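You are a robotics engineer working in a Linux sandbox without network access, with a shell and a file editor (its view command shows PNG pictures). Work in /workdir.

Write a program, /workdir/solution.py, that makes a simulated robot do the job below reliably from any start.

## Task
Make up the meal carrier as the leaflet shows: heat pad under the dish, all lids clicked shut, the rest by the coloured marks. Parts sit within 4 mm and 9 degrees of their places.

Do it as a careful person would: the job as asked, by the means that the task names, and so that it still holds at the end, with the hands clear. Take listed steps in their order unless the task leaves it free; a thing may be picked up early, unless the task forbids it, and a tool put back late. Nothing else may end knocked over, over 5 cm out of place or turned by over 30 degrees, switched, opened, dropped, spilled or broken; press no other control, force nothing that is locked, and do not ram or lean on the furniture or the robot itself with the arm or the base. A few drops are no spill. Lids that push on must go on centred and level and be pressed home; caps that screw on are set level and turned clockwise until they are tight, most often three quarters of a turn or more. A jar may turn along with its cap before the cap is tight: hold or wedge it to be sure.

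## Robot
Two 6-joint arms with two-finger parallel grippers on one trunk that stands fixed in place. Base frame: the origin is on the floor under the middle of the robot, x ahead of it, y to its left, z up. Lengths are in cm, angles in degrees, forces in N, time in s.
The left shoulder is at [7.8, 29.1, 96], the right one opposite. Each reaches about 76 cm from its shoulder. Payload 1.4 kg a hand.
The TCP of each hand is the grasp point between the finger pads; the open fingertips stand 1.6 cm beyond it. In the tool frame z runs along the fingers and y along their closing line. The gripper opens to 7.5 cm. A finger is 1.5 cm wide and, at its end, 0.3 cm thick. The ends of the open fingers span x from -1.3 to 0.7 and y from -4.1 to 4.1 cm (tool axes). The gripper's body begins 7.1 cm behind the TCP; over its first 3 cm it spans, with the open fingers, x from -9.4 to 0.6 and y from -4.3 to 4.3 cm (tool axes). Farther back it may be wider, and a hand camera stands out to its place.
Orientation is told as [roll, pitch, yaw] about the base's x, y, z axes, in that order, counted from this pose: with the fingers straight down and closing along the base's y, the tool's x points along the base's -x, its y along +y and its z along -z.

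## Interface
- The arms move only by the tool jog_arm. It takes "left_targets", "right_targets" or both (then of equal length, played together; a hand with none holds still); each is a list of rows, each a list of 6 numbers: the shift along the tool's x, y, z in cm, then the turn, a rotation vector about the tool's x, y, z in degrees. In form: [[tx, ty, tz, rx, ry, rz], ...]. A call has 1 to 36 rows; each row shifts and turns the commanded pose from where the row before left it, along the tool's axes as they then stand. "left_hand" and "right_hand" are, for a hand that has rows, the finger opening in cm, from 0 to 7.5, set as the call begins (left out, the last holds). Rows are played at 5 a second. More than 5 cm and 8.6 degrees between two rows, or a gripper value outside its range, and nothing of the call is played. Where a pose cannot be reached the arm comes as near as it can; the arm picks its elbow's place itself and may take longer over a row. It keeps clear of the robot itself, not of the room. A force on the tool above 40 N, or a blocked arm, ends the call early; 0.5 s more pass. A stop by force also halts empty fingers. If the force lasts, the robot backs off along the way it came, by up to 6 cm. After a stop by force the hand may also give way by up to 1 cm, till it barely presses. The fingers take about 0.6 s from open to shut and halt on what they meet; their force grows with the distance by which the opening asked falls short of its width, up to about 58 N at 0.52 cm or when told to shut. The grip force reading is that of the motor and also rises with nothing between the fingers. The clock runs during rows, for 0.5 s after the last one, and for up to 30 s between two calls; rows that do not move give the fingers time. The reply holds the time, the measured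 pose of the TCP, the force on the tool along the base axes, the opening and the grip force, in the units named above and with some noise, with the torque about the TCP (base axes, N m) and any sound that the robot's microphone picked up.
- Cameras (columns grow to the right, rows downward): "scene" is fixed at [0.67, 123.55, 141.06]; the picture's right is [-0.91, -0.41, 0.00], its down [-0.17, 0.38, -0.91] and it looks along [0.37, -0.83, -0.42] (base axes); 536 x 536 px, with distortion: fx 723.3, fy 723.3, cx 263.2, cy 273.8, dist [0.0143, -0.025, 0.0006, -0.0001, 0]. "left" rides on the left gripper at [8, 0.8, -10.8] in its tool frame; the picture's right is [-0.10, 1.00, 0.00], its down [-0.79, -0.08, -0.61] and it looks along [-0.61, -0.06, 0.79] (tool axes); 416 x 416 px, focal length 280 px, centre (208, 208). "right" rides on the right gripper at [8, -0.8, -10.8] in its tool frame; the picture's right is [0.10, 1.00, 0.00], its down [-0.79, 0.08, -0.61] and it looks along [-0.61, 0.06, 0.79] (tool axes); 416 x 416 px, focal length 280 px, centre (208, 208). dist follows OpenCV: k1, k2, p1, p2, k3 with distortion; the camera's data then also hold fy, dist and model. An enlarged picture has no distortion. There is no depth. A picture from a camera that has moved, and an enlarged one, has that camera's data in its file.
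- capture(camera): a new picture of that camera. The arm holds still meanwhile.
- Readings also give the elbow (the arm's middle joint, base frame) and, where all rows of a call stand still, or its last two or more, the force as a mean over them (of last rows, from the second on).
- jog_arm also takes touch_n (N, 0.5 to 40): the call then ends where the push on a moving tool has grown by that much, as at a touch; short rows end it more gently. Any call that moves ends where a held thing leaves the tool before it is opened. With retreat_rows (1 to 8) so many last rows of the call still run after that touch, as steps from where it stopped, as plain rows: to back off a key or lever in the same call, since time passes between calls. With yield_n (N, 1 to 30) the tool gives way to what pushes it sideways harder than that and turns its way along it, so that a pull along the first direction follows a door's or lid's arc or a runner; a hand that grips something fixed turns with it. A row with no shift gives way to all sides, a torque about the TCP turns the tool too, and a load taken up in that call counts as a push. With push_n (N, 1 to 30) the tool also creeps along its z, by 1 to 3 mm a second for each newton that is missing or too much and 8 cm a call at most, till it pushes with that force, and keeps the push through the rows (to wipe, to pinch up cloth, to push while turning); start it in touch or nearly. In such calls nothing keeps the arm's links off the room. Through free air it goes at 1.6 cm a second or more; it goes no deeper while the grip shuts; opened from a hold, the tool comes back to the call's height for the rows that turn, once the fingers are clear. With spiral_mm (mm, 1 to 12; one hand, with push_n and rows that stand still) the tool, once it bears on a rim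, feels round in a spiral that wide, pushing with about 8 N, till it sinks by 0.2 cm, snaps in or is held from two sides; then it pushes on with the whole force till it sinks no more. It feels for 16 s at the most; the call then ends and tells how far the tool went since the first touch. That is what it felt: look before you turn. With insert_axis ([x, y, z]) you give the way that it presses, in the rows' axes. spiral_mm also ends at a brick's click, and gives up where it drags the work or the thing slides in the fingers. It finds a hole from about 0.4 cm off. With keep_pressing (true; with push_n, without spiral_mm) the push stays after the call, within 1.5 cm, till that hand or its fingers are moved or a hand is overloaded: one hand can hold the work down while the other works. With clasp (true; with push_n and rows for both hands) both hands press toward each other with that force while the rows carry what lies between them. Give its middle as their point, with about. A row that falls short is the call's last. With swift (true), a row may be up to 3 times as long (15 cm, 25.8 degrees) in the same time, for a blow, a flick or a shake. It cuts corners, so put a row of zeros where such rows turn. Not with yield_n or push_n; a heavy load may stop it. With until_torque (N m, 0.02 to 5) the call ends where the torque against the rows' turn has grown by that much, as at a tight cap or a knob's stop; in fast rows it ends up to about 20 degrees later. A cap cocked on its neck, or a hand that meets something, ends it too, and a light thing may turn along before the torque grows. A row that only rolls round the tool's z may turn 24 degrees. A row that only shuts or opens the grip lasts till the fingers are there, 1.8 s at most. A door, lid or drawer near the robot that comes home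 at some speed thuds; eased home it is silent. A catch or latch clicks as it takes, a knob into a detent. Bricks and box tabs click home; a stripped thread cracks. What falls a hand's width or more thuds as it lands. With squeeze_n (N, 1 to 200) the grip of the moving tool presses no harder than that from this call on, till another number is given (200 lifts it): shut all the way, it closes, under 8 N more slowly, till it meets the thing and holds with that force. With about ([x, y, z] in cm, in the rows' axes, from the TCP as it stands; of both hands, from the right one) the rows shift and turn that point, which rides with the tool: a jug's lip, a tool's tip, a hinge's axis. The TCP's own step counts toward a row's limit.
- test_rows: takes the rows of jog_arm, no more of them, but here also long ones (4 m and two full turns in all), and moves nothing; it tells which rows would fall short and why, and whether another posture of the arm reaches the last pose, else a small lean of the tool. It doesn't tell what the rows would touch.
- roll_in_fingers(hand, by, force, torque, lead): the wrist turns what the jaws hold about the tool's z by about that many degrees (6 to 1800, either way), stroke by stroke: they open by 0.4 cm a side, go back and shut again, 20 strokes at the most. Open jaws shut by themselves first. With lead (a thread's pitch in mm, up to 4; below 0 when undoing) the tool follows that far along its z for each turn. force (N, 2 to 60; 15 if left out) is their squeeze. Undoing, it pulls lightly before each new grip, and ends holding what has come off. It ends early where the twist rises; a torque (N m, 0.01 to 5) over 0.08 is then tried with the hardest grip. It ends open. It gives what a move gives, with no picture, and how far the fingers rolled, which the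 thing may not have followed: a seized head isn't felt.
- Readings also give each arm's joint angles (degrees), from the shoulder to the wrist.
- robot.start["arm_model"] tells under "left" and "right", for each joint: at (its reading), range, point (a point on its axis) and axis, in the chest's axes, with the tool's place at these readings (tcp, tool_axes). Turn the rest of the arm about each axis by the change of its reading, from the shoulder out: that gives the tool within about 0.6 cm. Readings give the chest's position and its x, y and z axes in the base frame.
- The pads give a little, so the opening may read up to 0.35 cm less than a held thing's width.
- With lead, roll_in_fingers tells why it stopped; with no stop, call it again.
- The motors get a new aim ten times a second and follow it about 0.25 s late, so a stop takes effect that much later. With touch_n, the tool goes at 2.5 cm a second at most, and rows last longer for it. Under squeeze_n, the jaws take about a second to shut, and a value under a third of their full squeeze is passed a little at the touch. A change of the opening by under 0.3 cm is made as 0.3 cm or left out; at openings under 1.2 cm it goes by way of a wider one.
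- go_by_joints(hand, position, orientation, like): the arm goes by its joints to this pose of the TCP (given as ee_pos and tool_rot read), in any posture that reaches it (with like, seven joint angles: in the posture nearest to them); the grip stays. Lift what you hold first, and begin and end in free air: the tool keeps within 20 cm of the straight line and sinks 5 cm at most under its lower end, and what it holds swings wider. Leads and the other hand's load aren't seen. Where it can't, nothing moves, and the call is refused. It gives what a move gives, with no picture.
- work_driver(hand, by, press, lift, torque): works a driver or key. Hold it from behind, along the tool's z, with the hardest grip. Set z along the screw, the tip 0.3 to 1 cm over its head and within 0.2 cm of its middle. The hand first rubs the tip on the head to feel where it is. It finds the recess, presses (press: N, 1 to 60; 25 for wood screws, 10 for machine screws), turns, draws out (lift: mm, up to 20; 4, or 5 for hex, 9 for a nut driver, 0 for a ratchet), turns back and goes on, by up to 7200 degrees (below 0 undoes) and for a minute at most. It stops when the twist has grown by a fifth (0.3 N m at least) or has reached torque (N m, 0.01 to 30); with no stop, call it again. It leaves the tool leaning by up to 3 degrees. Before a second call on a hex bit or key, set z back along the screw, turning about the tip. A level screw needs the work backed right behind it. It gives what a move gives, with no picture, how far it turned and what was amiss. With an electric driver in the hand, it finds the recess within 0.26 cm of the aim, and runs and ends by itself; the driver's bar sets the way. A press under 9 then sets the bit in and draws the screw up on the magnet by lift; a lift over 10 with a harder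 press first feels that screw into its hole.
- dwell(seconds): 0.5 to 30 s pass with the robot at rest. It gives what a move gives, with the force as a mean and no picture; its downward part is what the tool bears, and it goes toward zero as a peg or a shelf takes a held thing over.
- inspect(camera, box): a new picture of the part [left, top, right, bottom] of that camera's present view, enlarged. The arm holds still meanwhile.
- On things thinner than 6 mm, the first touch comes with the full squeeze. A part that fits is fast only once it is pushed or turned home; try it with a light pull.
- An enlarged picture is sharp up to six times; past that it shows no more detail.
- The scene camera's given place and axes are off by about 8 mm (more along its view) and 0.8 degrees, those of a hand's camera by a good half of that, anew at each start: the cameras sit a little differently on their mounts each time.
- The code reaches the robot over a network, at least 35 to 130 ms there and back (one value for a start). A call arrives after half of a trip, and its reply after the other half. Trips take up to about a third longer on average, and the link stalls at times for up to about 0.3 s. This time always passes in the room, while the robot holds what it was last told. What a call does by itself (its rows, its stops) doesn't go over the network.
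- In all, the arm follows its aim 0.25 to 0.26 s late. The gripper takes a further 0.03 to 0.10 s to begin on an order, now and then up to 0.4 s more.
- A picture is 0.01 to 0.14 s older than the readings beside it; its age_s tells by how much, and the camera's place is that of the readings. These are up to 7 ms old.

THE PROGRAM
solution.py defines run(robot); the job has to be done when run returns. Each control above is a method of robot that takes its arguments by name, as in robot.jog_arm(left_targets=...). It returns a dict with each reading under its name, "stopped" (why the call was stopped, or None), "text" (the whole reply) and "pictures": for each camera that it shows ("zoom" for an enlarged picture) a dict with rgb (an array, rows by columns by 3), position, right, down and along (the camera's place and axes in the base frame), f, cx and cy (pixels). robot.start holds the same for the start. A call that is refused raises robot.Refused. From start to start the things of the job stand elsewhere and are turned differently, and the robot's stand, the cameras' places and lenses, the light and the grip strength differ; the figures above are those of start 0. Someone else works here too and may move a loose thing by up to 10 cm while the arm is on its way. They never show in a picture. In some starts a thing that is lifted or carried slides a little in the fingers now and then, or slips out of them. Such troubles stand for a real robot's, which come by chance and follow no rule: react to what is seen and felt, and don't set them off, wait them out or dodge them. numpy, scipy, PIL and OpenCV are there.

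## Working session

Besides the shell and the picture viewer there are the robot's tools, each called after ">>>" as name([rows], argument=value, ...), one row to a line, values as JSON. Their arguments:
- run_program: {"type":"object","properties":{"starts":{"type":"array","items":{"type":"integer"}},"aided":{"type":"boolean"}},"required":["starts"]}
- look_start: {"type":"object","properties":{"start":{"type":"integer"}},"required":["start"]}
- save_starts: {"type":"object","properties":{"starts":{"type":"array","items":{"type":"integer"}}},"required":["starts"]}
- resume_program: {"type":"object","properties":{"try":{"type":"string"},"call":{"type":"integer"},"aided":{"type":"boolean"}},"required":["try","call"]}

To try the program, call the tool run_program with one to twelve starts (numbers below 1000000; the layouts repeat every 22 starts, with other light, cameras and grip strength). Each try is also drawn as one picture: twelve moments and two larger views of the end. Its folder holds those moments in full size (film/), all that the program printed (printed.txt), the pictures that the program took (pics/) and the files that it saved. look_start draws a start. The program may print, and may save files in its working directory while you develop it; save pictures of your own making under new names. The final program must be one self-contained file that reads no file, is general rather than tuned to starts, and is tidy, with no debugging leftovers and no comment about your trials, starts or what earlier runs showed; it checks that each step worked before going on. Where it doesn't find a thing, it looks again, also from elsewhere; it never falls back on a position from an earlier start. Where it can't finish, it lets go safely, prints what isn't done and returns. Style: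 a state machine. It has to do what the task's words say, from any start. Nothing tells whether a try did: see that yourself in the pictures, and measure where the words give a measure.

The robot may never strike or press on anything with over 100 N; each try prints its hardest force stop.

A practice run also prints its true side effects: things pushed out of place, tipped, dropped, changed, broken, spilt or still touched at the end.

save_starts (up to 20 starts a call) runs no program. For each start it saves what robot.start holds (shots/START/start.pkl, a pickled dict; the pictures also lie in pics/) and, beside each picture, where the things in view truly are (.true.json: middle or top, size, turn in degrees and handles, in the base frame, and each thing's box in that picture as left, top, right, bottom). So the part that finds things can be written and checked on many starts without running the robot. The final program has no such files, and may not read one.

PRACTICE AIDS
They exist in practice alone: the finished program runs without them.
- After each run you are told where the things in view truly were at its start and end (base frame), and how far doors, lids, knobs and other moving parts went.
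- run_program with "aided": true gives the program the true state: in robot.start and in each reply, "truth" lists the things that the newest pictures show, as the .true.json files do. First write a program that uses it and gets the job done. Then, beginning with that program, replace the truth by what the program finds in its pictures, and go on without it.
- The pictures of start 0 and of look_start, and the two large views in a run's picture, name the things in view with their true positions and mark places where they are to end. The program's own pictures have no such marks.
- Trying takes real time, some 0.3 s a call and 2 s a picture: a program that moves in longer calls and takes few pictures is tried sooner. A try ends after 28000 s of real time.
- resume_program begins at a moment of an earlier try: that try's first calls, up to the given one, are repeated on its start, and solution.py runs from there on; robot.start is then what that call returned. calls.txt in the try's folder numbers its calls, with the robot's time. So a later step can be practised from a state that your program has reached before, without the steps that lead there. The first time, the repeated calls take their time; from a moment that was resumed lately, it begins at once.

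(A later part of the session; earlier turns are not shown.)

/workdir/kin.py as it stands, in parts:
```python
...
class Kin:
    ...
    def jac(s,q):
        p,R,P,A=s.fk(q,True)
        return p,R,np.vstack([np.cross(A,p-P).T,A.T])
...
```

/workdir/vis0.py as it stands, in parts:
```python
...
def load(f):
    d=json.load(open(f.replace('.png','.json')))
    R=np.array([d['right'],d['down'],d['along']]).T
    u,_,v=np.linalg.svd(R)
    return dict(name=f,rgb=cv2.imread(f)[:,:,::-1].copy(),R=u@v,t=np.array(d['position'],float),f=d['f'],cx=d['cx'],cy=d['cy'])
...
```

View /workdir/pics/a.png

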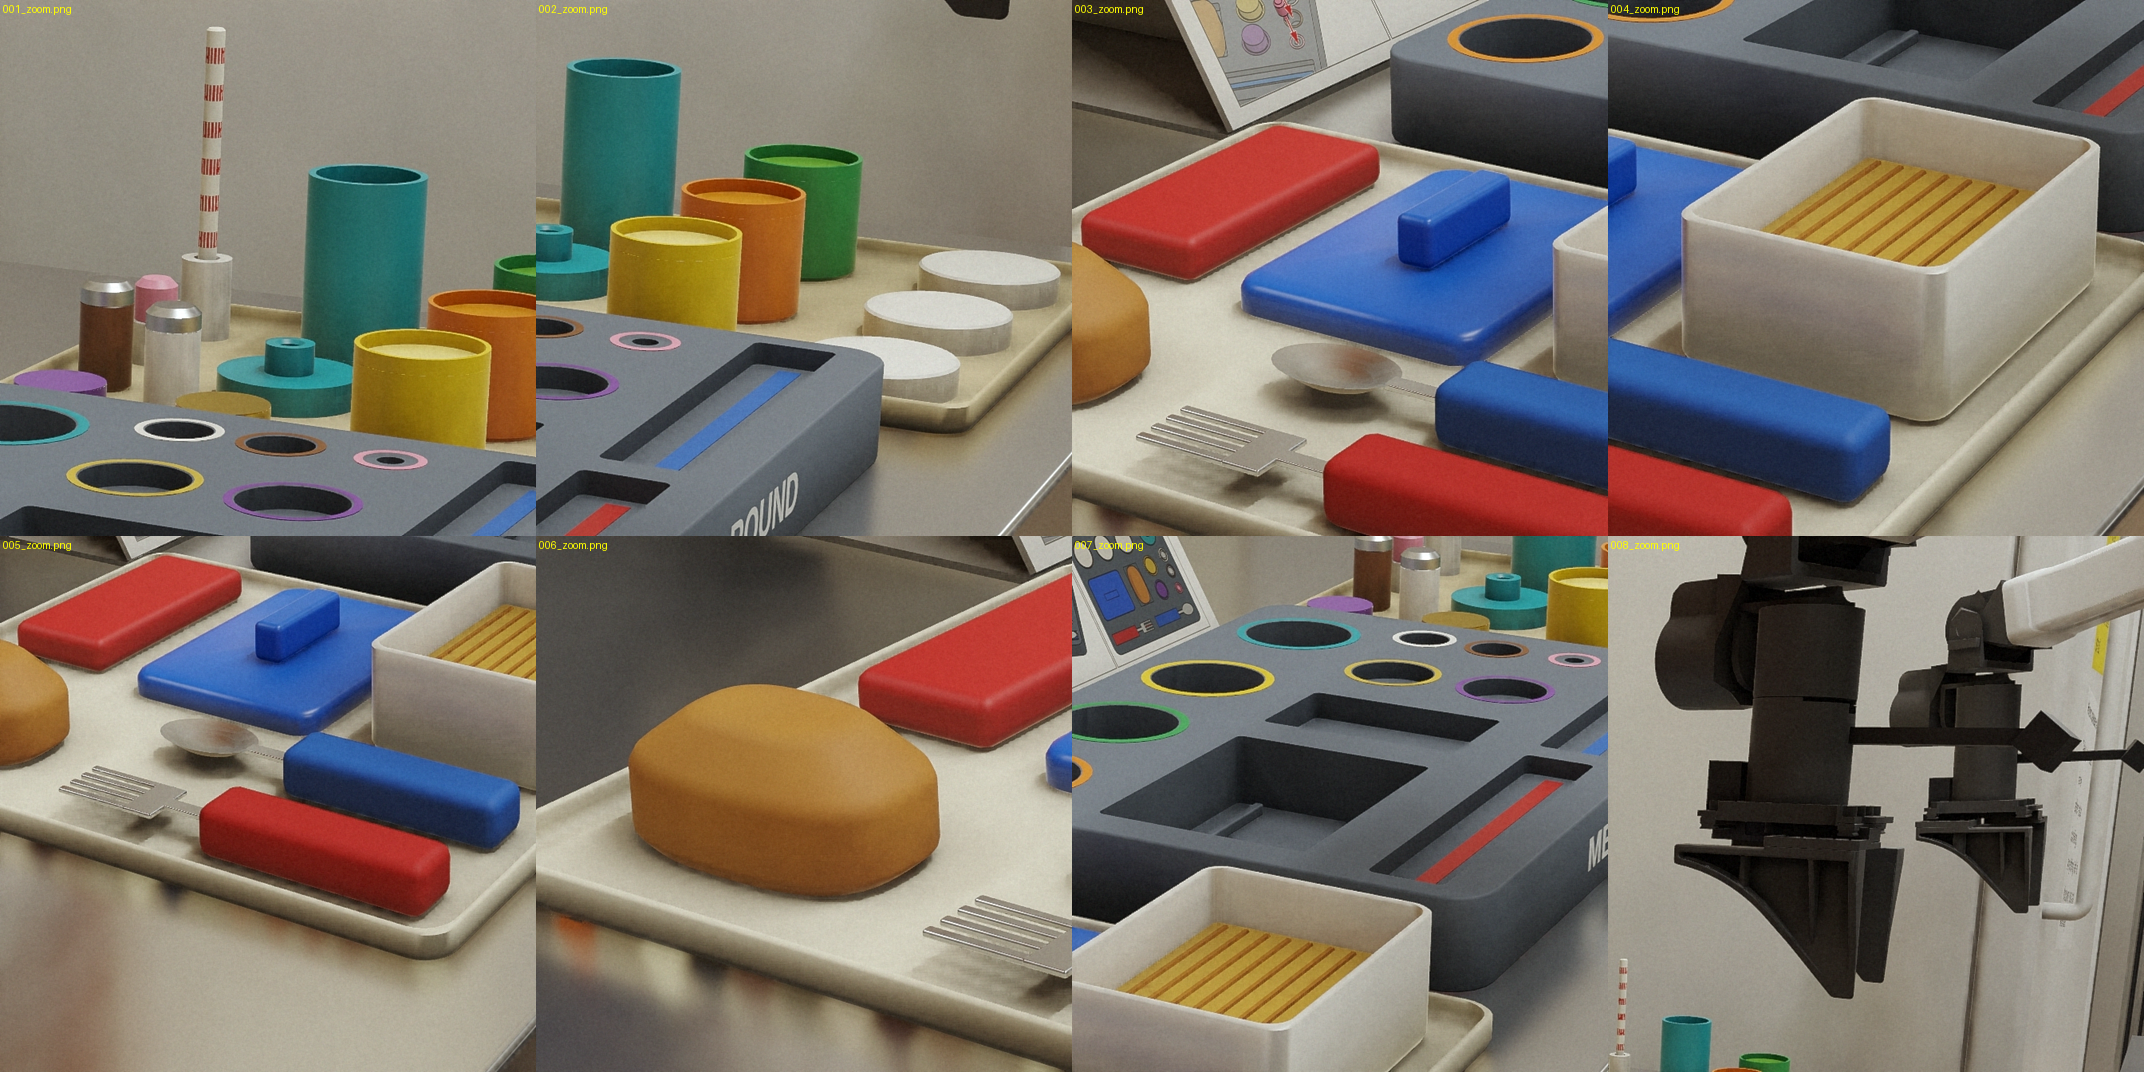

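View /workdir/pics/b.png

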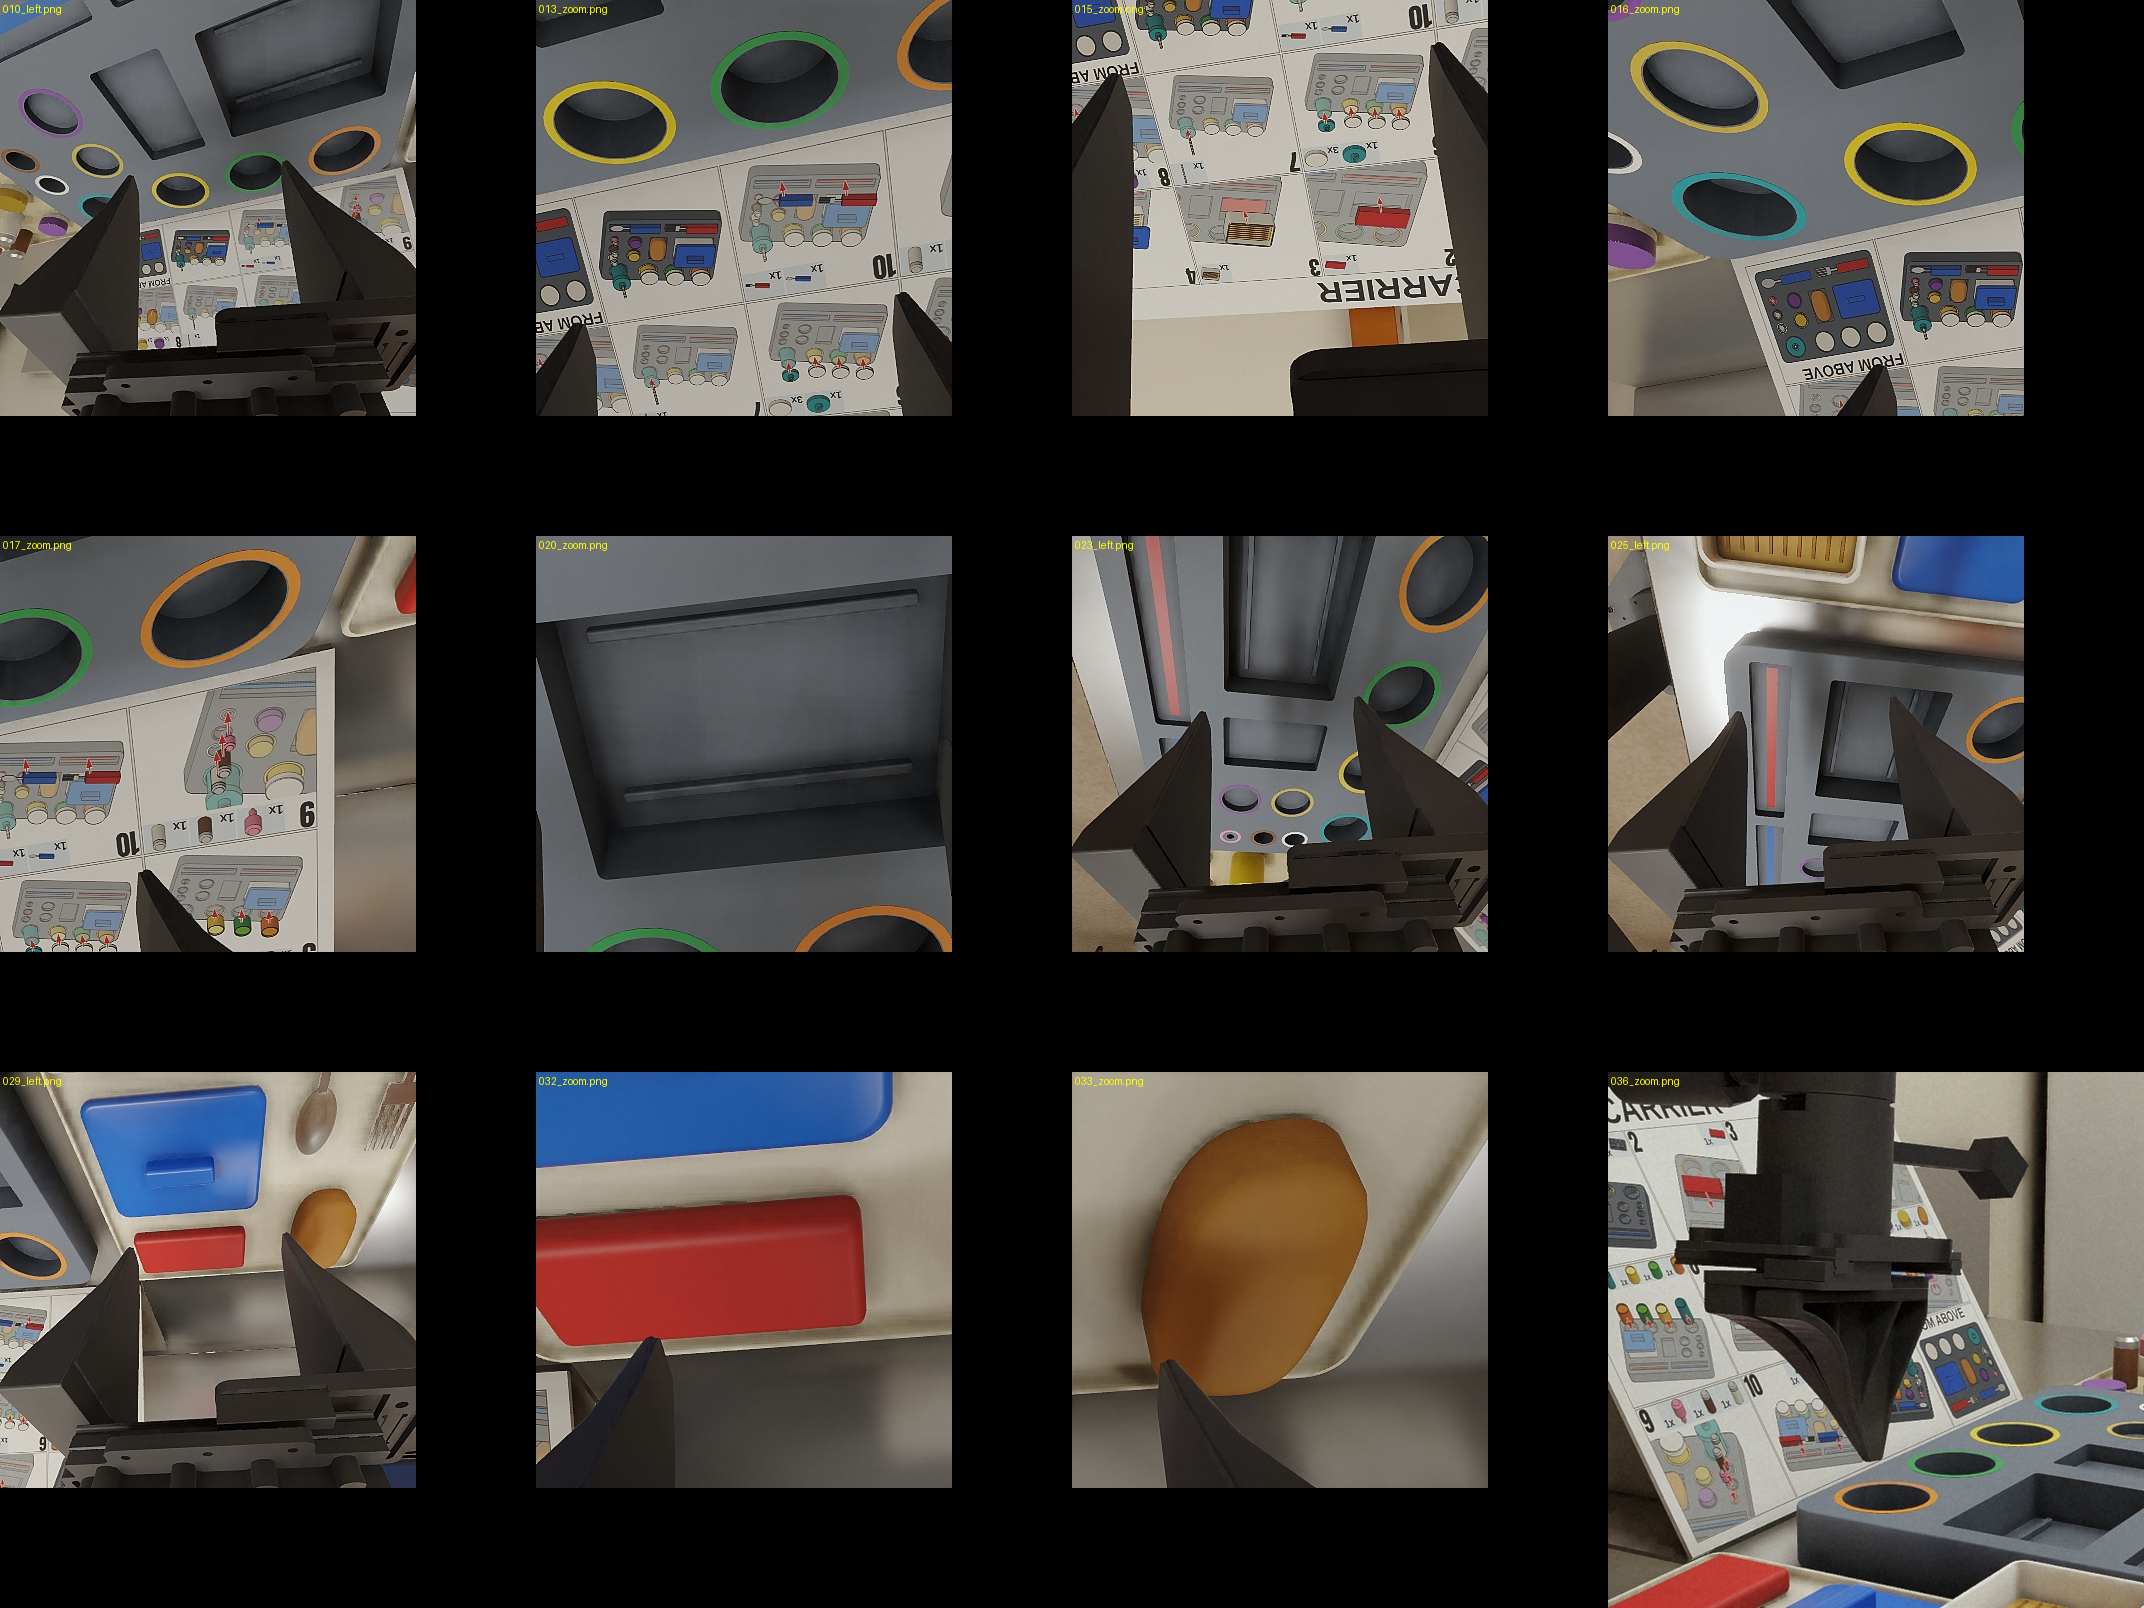

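View /workdir/pics/c.png

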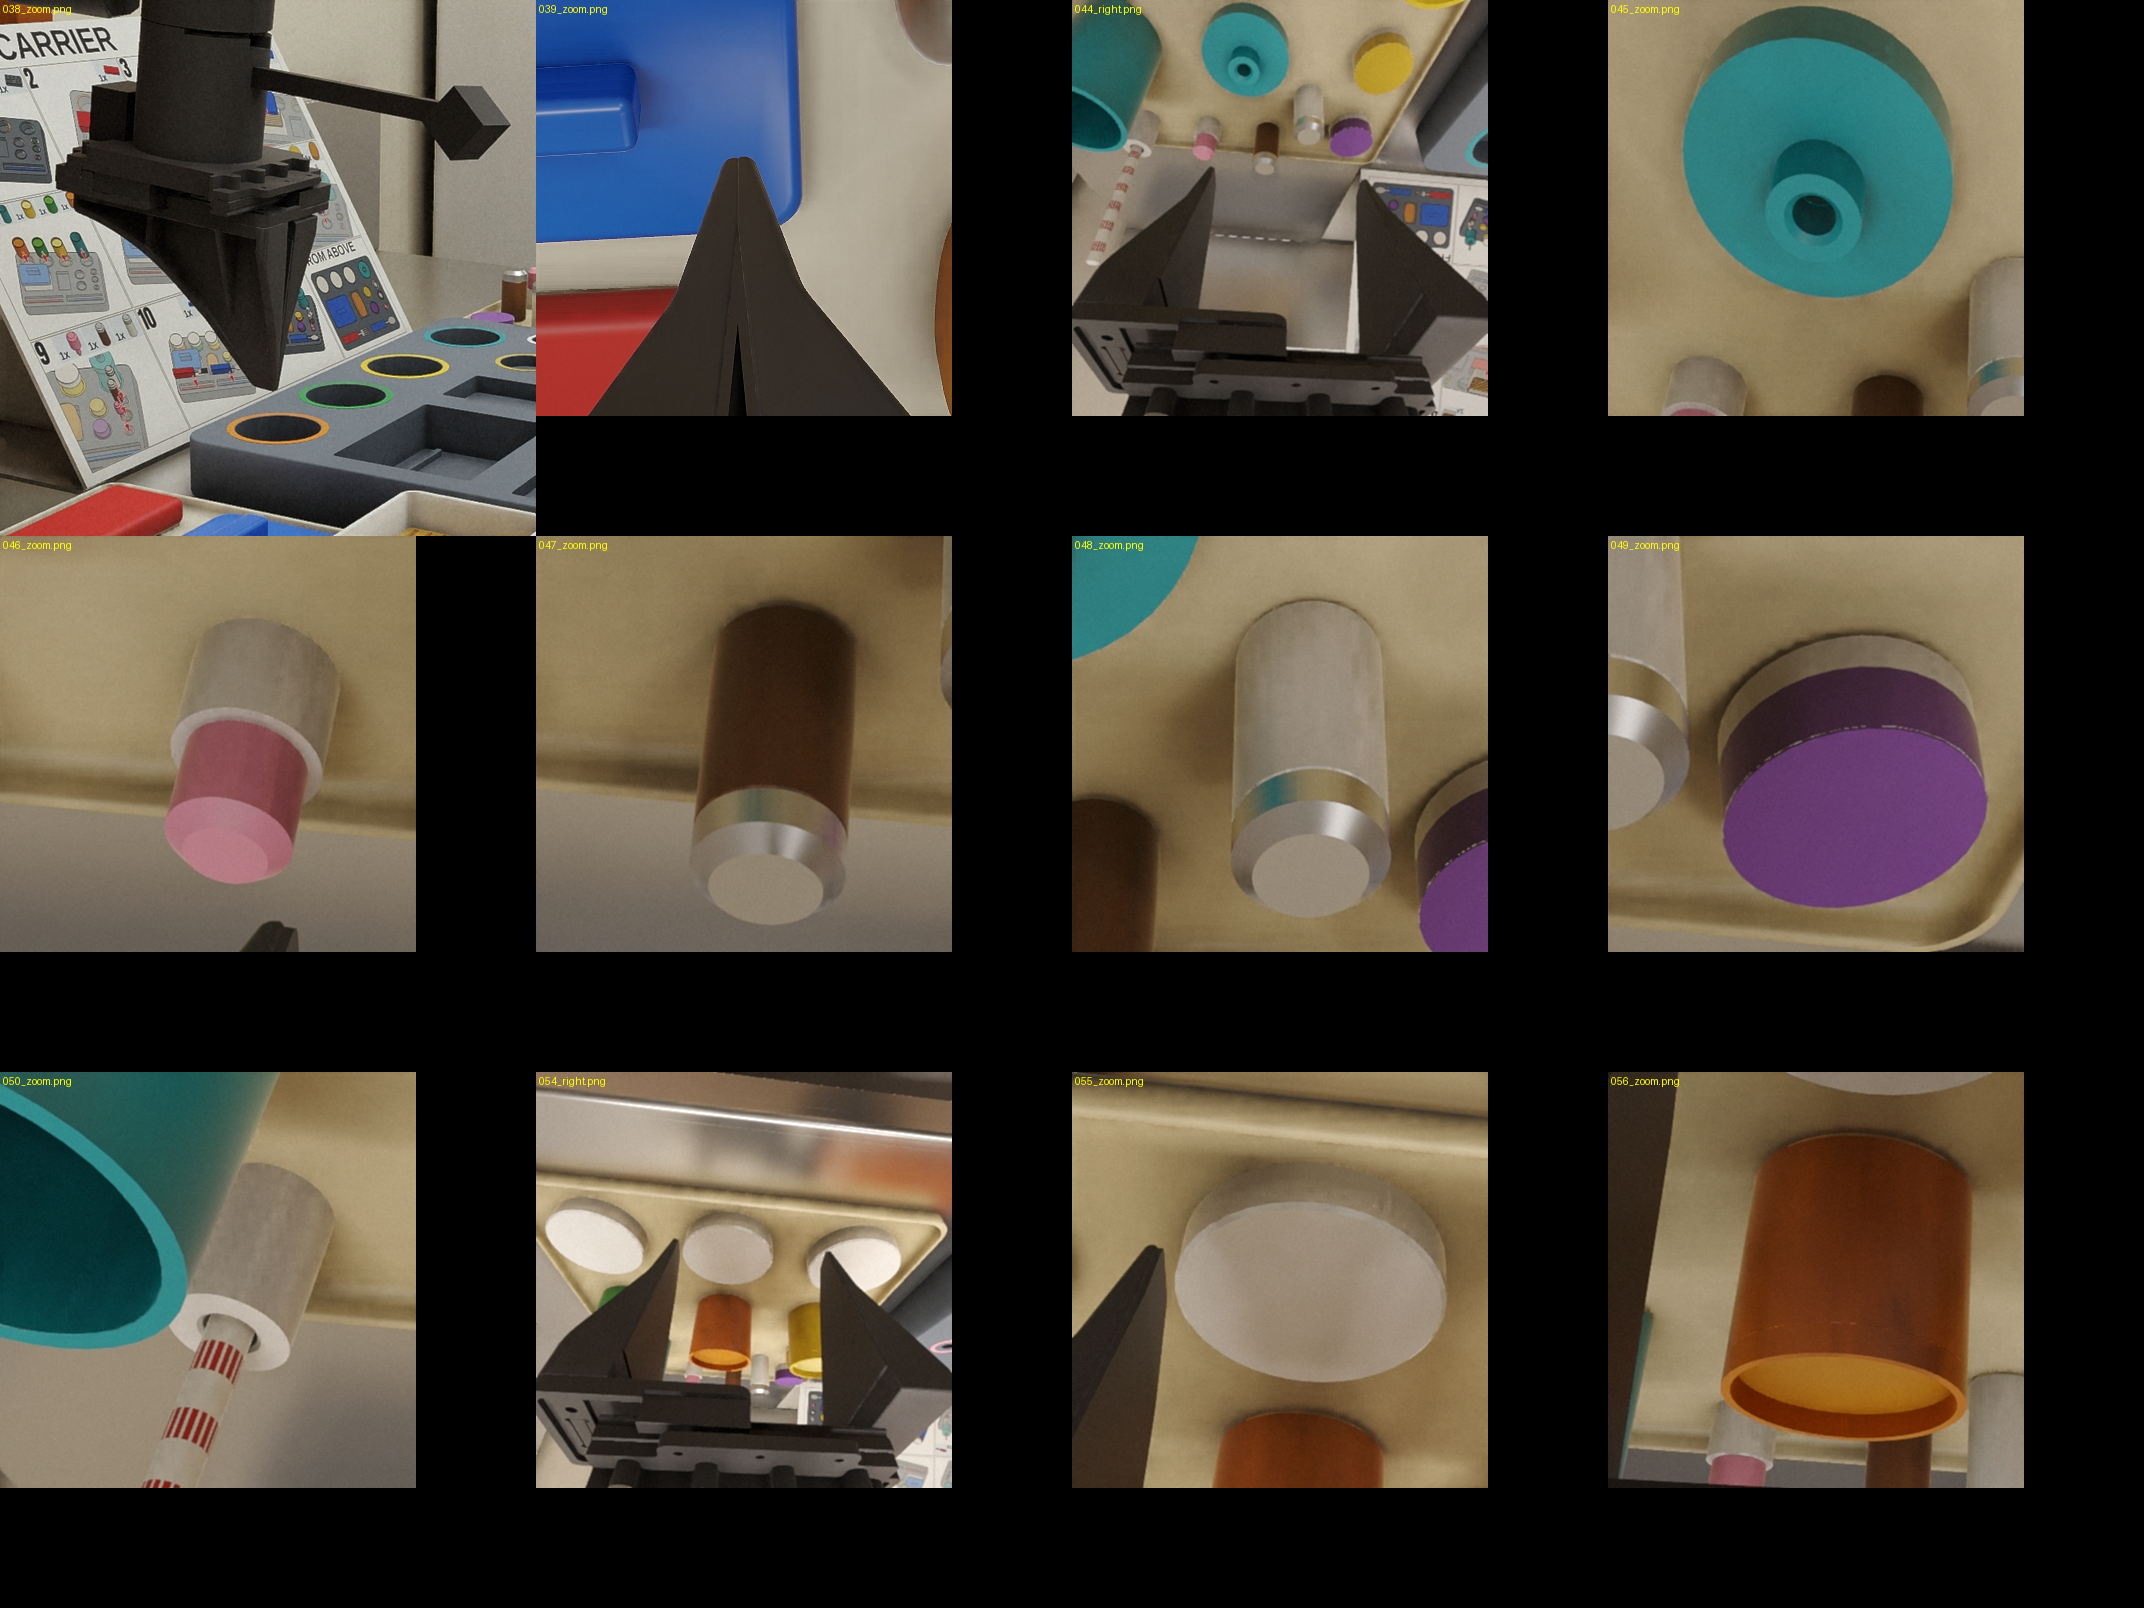

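```bash
cd /workdir && cat solution.py && cat > id1.py <<'E'
from vis0 import *
from kin import *
L=pickle.load(open('runs/005_start6/log.pkl','rb'))
S0=pickle.load(open('shots/6/start.pkl','rb'))
print(S0['arm_model'])
print(S0['text'])
print({k:v for k,v in S0['pictures']['left'].items() if k!='rgb'})
for h in('left','right'):
    K=Kin(S0,h);X=[];Y=[];Q=[]
    for e in L:
        if e['kind']=='go' and e['h']==h and 'c' in e:
            o=e['o'];q=np.array(o[h+'_joint angles'])[J];p,R,Jm=K.jac(q)
            tau=Jm[:3].T@np.array(o[h+'_ft_force'])/100+Jm[3:].T@np.array(o[h+'_torque'])
            X.append(e['c']-q);Y.append(tau);Q.append(q)
    X=np.array(X);Y=np.array(Y)
    for j in range(6):
        A=np.c_[X[:,j],np.ones(len(X))];w=np.linalg.lstsq(A,Y[:,j],rcond=None)[0]
        print(h,j,'Nm/rad',w[0]*57.3,'bias',w[1],'res',np.std(A@w-Y[:,j]))
print(L[5]['o']['text'])
E
python3 id1.py; sed -n 1,60p runs/005_start6/printed.txt | cut -c1-200
```

```text
exec(open('/workdir/devlib.py').read())
def run(robot):
    L=JArm(robot,'left');Rr=JArm(robot,'right')
    rng=np.random.default_rng(1)
    L.to([50,10,88],pose(-20,18)); c0=L.c.copy()
    for j in range(6):
        st=0.15 if j==0 else 0.3
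        for k,d in enumerate([1]*12+[-1]*20+[1]*8):
            c=L.c.copy();c[j]+=d*st
            L.goj(c,tag=f'j{j}',quiet=True,still=1)
            if k in (11,31): L.shot()
    for i in range(24):
        p=np.array([rng.uniform(42,57),rng.uniform(0,22),rng.uniform(86,93)]);az=np.degrees(np.arctan2(p[1]-30,p[0]-6))
        if L.to(p,pose(rng.uniform(-70,15),rng.uniform(5,35)),tag='r'): L.shot()
    L.to([40,30,94],pose(0,10))
    for i in range(24):
        p=np.array([rng.uniform(42,56),rng.uniform(-14,0),rng.uniform(88,93)])
        if Rr.to(p,pose(rng.uniform(5,60),rng.uniform(5,35)),tag='r'): Rr.shot()
    Rr.to([40,-25,94],pose(0,10))
    L.to([50,5,85],pose(-20,15),left_hand=0,tag='t')
    print(robot.test_rows(left_targets=[[0,0,-30,0,0,0]])['text'])
    p,R=L.K.fk(L.c)
    L.to([44.5,5,83],pose(-20,10),tag='t');L.shot()
    L.to([44.5,5,78],pose(-20,10),tag='touch',touch_n=4,n=10,still=0)
    for i in range(3): L.goj(L.c,tag='rest')
    L.shot()
    L.to([44.5,5,77],pose(-20,10),tag='more')
    L.to([44.5,5,76],pose(-20,10),tag='more');L.shot()
    L.to([44.5,5,74],pose(-20,10),tag='more');L.shot()
    L.to([44.5,5,84],pose(-20,10),tag='up')
    L.to([44.5,5,82],pose(-20,10),tag='down')
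    o=robot.go_by_joints(hand='left',position=[48,10,88],orientation=[0,-15,-20]);L.c=L.K.ik(np.array([48,10,88.]),pose(-20,15))[0];L.read(o,'gbj');print(o['text'])
    L.to([48,10,85],pose(-20,15),tag='down')
    L.to([48,10,88],pose(-20,15),tag='up')
    save()
{'left': {'at': [26.97, 8.48, 0.0, 93.9, 76.86, 88.75, 26.42], 'range': [[-148.0, 173.0], [-88.0, 118.0], [0.0, 0.0], [2.0, 175.0], [-88.0, 88.0], [2.0, 178.0], [-118.0, 118.0]], 'point': [[6.0, 30.0, -4.09], [7.78, 29.09, 0.0], [7.78, 29.09, 0.0], [11.25, 27.32, 26.11], [33.73, 15.89, 26.72], [37.34, 14.06, 19.37], [33.82, 15.76, 15.79]], 'axis': [[0.0, 0.0, -1.0], [0.4535, 0.8913, 0.0], [0.0, 0.0, 0.0], [0.4535, 0.8913, 0.0], [0.4535, 0.8913, 0.0], [0.8912, -0.4534, 0.0133], [-0.002, 0.0254, 0.9997]], 'slides': [False, False, False, False, False, False, False], 'tcp': [29.45, 15.47, 2.68], 'tool_axes': [[-1.0, 0.0097, -0.0022], [0.0097, 0.9996, -0.0254], [0.002, -0.0254, -0.9997]]}, 'right': {'at': [-30.07, 6.26, 0.0, 97.6, 77.67, 91.05, -29.06], 'range': [[-148.0, 173.0], [-88.0, 118.0], [0.0, 0.0], [2.0, 175.0], [-88.0, 88.0], [2.0, 178.0], [-118.0, 118.0]], 'point': [[6.0, -30.0, -4.09], [7.73, -31.0, 0.0], [7.73, -31.0, 0.0], [10.22, -32.44, 26.24], [32.05, -45.08, 26.2], [35.3, -46.96, 18.7], [31.77, -44.99, 15.28]], 'axis': [[0.0, 0.0, 1.0], [0.501, 0.8654, 0.0], [0.0, 0.0, 0.0], [0.501, 0.8654, 0.0], [0.501, 0.8654, 0.0], [-0.8651, 0.5009, 0.0266], [-0.0323, -0.0026, -0.9995]], 'slides': [False, False, False, False, False, False, False], 'tcp': [26.95, -44.95, 2.32], 'tool_axes': [[-0.9993, 0.0174, 0.0322], [0.0173, 0.9998, -0.0031], [-0.0323, -0.0026, -0.9995]]}}
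time_s: 0.0
left_ee_pos: [29.44, 15.47, 98.69]
left_tool_rot: [-1.5, -0.1, -0.6]
left_ft_force: [0.0, 0.1, -0.1]
left_torque: [0.0, 0.0, 0.04]
left_grip_width: 7.5
left_finger_force: 0.1
left_joint angles: [27.0, 8.5, 0.0, 93.9, 76.9, 88.8, 26.4]
left_elbow: [11.29, 27.31, 122.09]
right_ee_pos: [26.95, -44.95, 98.33]
right_tool_rot: [-0.2, 1.8, -1.0]
right_ft_force: [0.7, -0.9, -0.1]
right_torque: [-0.02, 0.01, 0.0]
right_grip_width: 7.5
right_finger_force: 0.0
right_joint angles: [-30.1, 6.3, 0.0, 97.6, 77.7, 91.1, -29.1]
right_elbow: [10.21, -32.4, 122.21]
chest position: [0.01, -0.01, 95.99]
chest axes: [[1.0, 0.0, 0.0], [0.0, 1.0, 0.0], [0.0, 0.0, 1.0]]
{'position': array([ 21.45,  16.64, 109.5 ]), 'right': array([ 0.11,  0.99, -0.03]), 'down': array([ 0.79, -0.07,  0.62]), 'along': array([ 0.61, -0.09, -0.79]), 'f': 279.6, 'cx': 208.0, 'cy': 208.0, 'age_s': 0.025}
left 0 Nm/rad -50.621443876878466 bias 0.017262514264040747 res 0.26673257197983974
left 1 Nm/rad -3.774842611040126 bias 0.23311915170264874 res 1.0035429364601467
left 2 Nm/rad -40.53929546773465 bias 0.033090957850169245 res 1.566654758840437
left 3 Nm/rad 4.219818847561761 bias 0.3894026599871812 res 1.3666262879233444
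left 4 Nm/rad -4.873341975937796 bias -0.008232565961313136 res 0.10650286347479403
left 5 Nm/rad -4.654851698328318 bias -0.0016420593539065275 res 0.07493229322591956
right 0 Nm/rad -61.854368267079494 bias 0.041144809708421784 res 0.20432853262420075
right 1 Nm/rad 42.352076323768785 bias 0.5007627441067347 res 0.8565758078645829
right 2 Nm/rad -118.80802133913755 bias -0.26423612363385984 res 1.942183404285523
right 3 Nm/rad 87.37367998110685 bias 0.8173570425031255 res 1.9475782396960613
right 4 Nm/rad -4.322879641871265 bias -0.02357649378921888 res 0.13105775637400197
right 5 Nm/rad -5.221347904740401 bias -0.017214201461755174 res 0.12316426041812371
time_s: 7.7
left_ee_pos: [49.21, 9.44, 88.71]
left_tool_rot: [-1.2, -17.8, -19.7]
left_ft_force: [-8.1, 4.4, -0.4]
left_torque: [-0.06, 0.13, 0.08]
left_grip_width: 7.5
left_finger_force: 0.1
left_joint angles: [25.2, 41.7, 0.0, 68.4, 52.0, 90.5, 5.2]
left_elbow: [23.7, 21.7, 115.71]
right_ee_pos: [26.94, -44.95, 98.34]
right_tool_rot: [-0.2, 1.9, -1.0]
right_ft_force: [-0.5, 0.1, 0.7]
right_torque: [-0.03, 0.01, 0.02]
right_grip_width: 7.5
right_finger_force: 0.0
right_joint angles: [-30.1, 6.3, 0.0, 97.6, 77.7, 91.1, -29.1]
right_elbow: [10.21, -32.4, 122.21]
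left joints allow a turn about the tool's z of: [120.0, -110.0]
chest position: [0.01, -0.01, 95.99]
chest axes: [[1.0, 0.0, 0.0], [0.0, 1.0, 0.0], [0.0, 0.0, 1.0]]
 left t 2.6 p [48.85  9.75 88.49] dq [ 0.36 -1.76  1.88  0.72 -1.1   0.98] F [-10.8, 5.1, -1.3] None []
r left t 249.7 p [49.51 20.63 85.88] dq [ 0.11  1.57 -0.15 -0.41 -1.1  -1.  ] F [11.3, -2.3, -0.8] None []
r left t 252.0 p [48.33 18.61 89.42] dq [-0.21 -1.98  2.1  -1.44  1.14  1.04] F [-12.6, 4.2, -1.8] None []
r left t 254.1 p [52.93 11.89 89.  ] dq [-0.23 -1.72  1.65 -0.2  -1.2  -0.74] F [-12.4, 5.9, -1.8] None []
r left t 257.0 p [48.96  3.26 89.7 ] dq [-0.03 -2.73  3.32 -2.09  1.31  0.91] F [-12.8, 7.6, -3.1] None []
r left t 260.6 p [52.56  5.89 87.59] dq [ 0.38  2.   -0.22  0.82 -1.02 -0.9 ] F [11.3, -8.7, 0.4] None []
r left t 264.7 p [52.44 12.05 86.38] dq [ 0.39  1.73 -0.19  0.59  1.32  1.07] F [11.4, -3.6, -0.7] None []
r left t 268.4 p [49.57  2.47 91.12] dq [-0.22 -2.33  2.7  -1.95 -1.28 -0.78] F [-11.4, 8.6, -3.3] None []
skip [55.76  0.87 89.7 ] [30.35 77.47  2.89 88.   89.87 -0.17] 6.752018998429918
r left t 272.1 p [51.25 18.97 88.76] dq [ 0.23  1.65 -0.08  0.53  1.4   0.88] F [10.5, -1.7, 0.0] None []
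r left t 273.9 p [49.37 11.47 89.88] dq [ 0.04  0.59  2.09 -1.79  0.74  0.79] F [-2.5, 0.7, -4.1] None []
r left t 277.0 p [51.92 16.84 87.94] dq [ 0.29 -2.55  3.29 -2.19 -1.34 -0.89] F [-13.9, 3.8, -2.4] None []
r left t 279.9 p [42.91 18.8  91.33] dq [-0.15  1.47 -0.63  1.02 -0.94 -0.74] F [8.9, -1.1, 1.2] None []
r left t 282.5 p [45.07  0.6  90.74] dq [ 0.01 -1.72  1.91  0.82 -1.22 -0.79] F [-7.9, 7.8, -1.2] None []
r left t 284.2 p [45.66  4.47 89.32] dq [ 0.33  1.56 -0.4   0.85 -1.17 -0.61] F [7.7, -5.6, 0.2] None []
r left t 286.9 p [44.72 10.4  91.31] dq [ 0.43  1.53  0.01 -1.54  1.43  0.82] F [9.1, -5.2, -0.3] None []
r left t 289.3 p [41.87 14.41 91.6 ] dq [ 0.56  1.17 -0.16  0.67 -1.02 -0.88] F [7.3, -5.2, 1.1] None []
r left t 292.4 p [51.8   5.4  92.08] dq [ 0.37 -1.97  2.1  -1.76  1.33  0.99] F [-12.1, 4.2, -3.2] None []
r left t 294.9 p [42.48 17.68 86.19] dq [ 0.47  1.42  0.2  -0.09 -1.02 -0.71] F [8.9, -3.7, -0.2] None []
skip [52.37  3.93 88.77] [ 29.76  72.17  11.49  86.28  81.81 -39.03] 1.8754278596992962
r left t 297.2 p [47.45  2.63 90.8 ] dq [ 0.05 -1.97  2.39 -0.04 -0.93 -0.9 ] F [-10.4, 7.1, -1.2] None []
r left t 299.1 p [51.39  9.16 90.92] dq [ 0.24  1.78 -0.83  1.18 -1.09 -0.91] F [10.8, -4.6, 2.5] None []
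r left t 301.5 p [46.97 11.45 88.02] dq [ 0.4  -1.58  1.3  -1.24 -0.89 -0.83] F [-7.8, 2.3, -1.1] None []
r left t 303.6 p [45.28  1.62 87.3 ] dq [-0.05  0.03  0.92  0.06 -1.16  0.87] F [4.2, -4.3, 1.4] None []
r left t 305.3 p [44.41  8.18 87.85] dq [ 0.16  1.58  0.15 -1.69  1.2   0.77] F [7.0, -4.3, -0.9] None []
 left t 308.1 p [40.84 30.09 93.29] dq [ 0.29  1.87 -0.74 -1.23  1.2   1.09] F [8.1, -0.4, 1.1] None []
r right t 312.5 p [49.46 -2.63 92.22] dq [-0.27 -1.68  1.75  0.94 -1.27 -1.12] F [-11.4, -8.4, -3.1] None []
r right t 315.4 p [ 46.72 -12.56  87.84] dq [ 0.13  1.79 -0.42  0.94  0.29  0.72] F [11.7, 6.1, 0.5] None []
r right t 317.7 p [46.37 -6.56 91.87] dq [-0.41  1.35 -0.39  1.03  1.03  0.86] F [10.4, 5.4, 1.7] None []
r right t 321.1 p [52.62 -5.04 93.46] dq [ 0.28 -0.94 -0.02 -0.53 -1.25 -0.4 ] F [-10.9, -5.2, -2.7] None []
r right t 324.6 p [42.69 -7.43 87.96] dq [-0.45  1.75 -0.4   1.1  -1.49 -1.01] F [9.2, 4.5, 0.7] None []
skip [52.99 -9.87 91.84] [ 23.51  70.32   8.33  88.    88.3  -10.26] 1.4519635016703898
skip [55.51 -8.38 89.48] [ 24.47  73.71   8.55  88.    86.03 -26.84] 3.50852021259001
r right t 326.5 p [ 51.41 -11.81  90.25] dq [ 0.15 -1.44  1.33  1.27  0.99  1.03] F [-9.3, -2.3, 0.5] None []
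r right t 328.9 p [47.6  -0.48 91.93] dq [ 0.11 -2.2   2.29 -1.92  1.16  0.86] F [-11.1, -8.0, -3.7] None []
r right t 331.8 p [45.89 -8.01 91.71] dq [ 0.35  1.72 -0.96  1.31 -1.28 -0.8 ] F [8.7, 5.3, 1.1] None []
r right t 335.5 p [52.69 -8.85 92.06] dq [ 0.43 -2.49  2.81 -2.18  1.18  1.02] F [-16.4, -5.7, -4.5] None []
r right t 338.2 p [ 48.63 -13.98  89.21] dq [ 0.26  1.88 -0.31  0.87  1.11  0.92] F [12.4, 5.3, 1.0] None []
skip [52.48 -7.8  89.05] [ 26.97  69.44  17.    82.32  87.44 -27.7 ] 3.1018294156896236
r right t 340.6 p [45.81 -0.06 88.75] dq [-0.01  1.07 -0.82  1.63 -0.95 -1.03] F [5.4, 3.6, -0.3] None []
skip [53.28 -5.18 89.81] [ 28.61  71.16  13.35  88.    88.2  -18.17] 4.280870497219234
r right t 343.1 p [48.23 -8.37 91.05] dq [ 0.14 -1.74  1.61 -1.54 -1.17 -1.06] F [-9.8, -4.3, -2.5] None []
r right t 345.4 p [49.61 -8.58 90.73] dq [ 0.37  1.85 -0.8   1.08  1.    1.  ] F [10.3, 5.9, 1.5] None []
skip [52.25 -5.57 89.44] [ 28.09  68.08  17.91  81.34  85.75 -19.52] 0.8043453056229205
r right t 347.5 p [43.08 -0.23 91.26] dq [-0.04 -0.77  0.19 -0.5  -1.06 -1.09] F [-10.1, -7.4, -2.7] None []
r right t 349.9 p [ 50.84 -13.79  90.35] dq [-0.16 -0.8  -1.74  1.78  0.9   0.72] F [-1.3, -0.2, 3.6] None []
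r right t 352.4 p [44.26 -0.36 89.68] dq [-0.05 -1.52  0.83 -0.82 -1.19 -0.93] F [-11.8, -9.5, -3.3] None []
r right t 354.6 p [52.13 -9.88 89.52] dq [ 0.08 -1.75  1.48 -1.14 -0.81 -0.86] F [-13.5, -6.3, -3.3] None []
r right t 358.5 p [44.82 -7.04 89.21] dq [-0.3   2.21 -1.49  1.76  1.2   0.95] F [9.0, 4.3, 0.8] None []
skip [53.15 -4.6  92.23] [ 29.62  69.67  11.8   88.    87.43 -26.83] 4.264988405467602
 right t 361.9 p [ 39.84 -24.58  92.69] dq [ 0.27  1.78  0.68 -0.75 -1.09 -0.8 ] F [1.2, 0.9, -3.8] None []
t left t 364.9 p [49.21  4.99 85.54] dq [ 0.18 -1.17  0.79  1.17 -0.88 -0.5 ] F [-12.6, 6.1, -1.4] None []
left hand would fall short: row 1 (row 1: joint 4 at its end (1 is at the shoulder); short by 14.0 cm and 0.0 degrees; no clear posture reaches the last pose from here; it does with the tool turned by
t left t 366.8 p [44.06  5.36 81.63] dq [-0.21  2.11 -0.68  0.82 -0.67 -0.72] F [11.1, -6.4, -1.9] None []
touch left t 368.5 p [43.98  5.46 81.36] dq [-0.31 -2.24 -3.78  8.18 -0.67 -0.72] F [0.3, 0.5, 1.7] stopped in row 5 (left hand): the force on the tool changed by as much as was asked; the commanded p
rest left t 369.7 p [43.98  5.46 81.36] dq [-0.31 -2.24 -3.78  8.28 -0.67 -0.72] F [-0.6, 0.4, 0.0] None []
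rest left t 370.9 p [43.98  5.46 81.36] dq [-0.31 -2.24 -3.78  8.28 -0.67 -0.72] F [-0.1, -0.5, -0.1] None []
rest left t 372.1 p [43.97  5.46 81.36] dq [-0.31 -2.24 -3.78  8.28 -0.67 -0.72] F [0.3, 0.5, -0.1] None []
more left t 373.4 p [43.98  5.48 81.33] dq [-0.31 -3.23 -4.27  9.76 -0.67 -0.72] F [2.3, -1.9, 3.9] None []
more left t 374.7 p [43.94  5.45 81.31] dq [-0.31 -4.29 -4.65 11.19 -0.67 -0.72] F [6.0, -3.8, 8.3] None []
```

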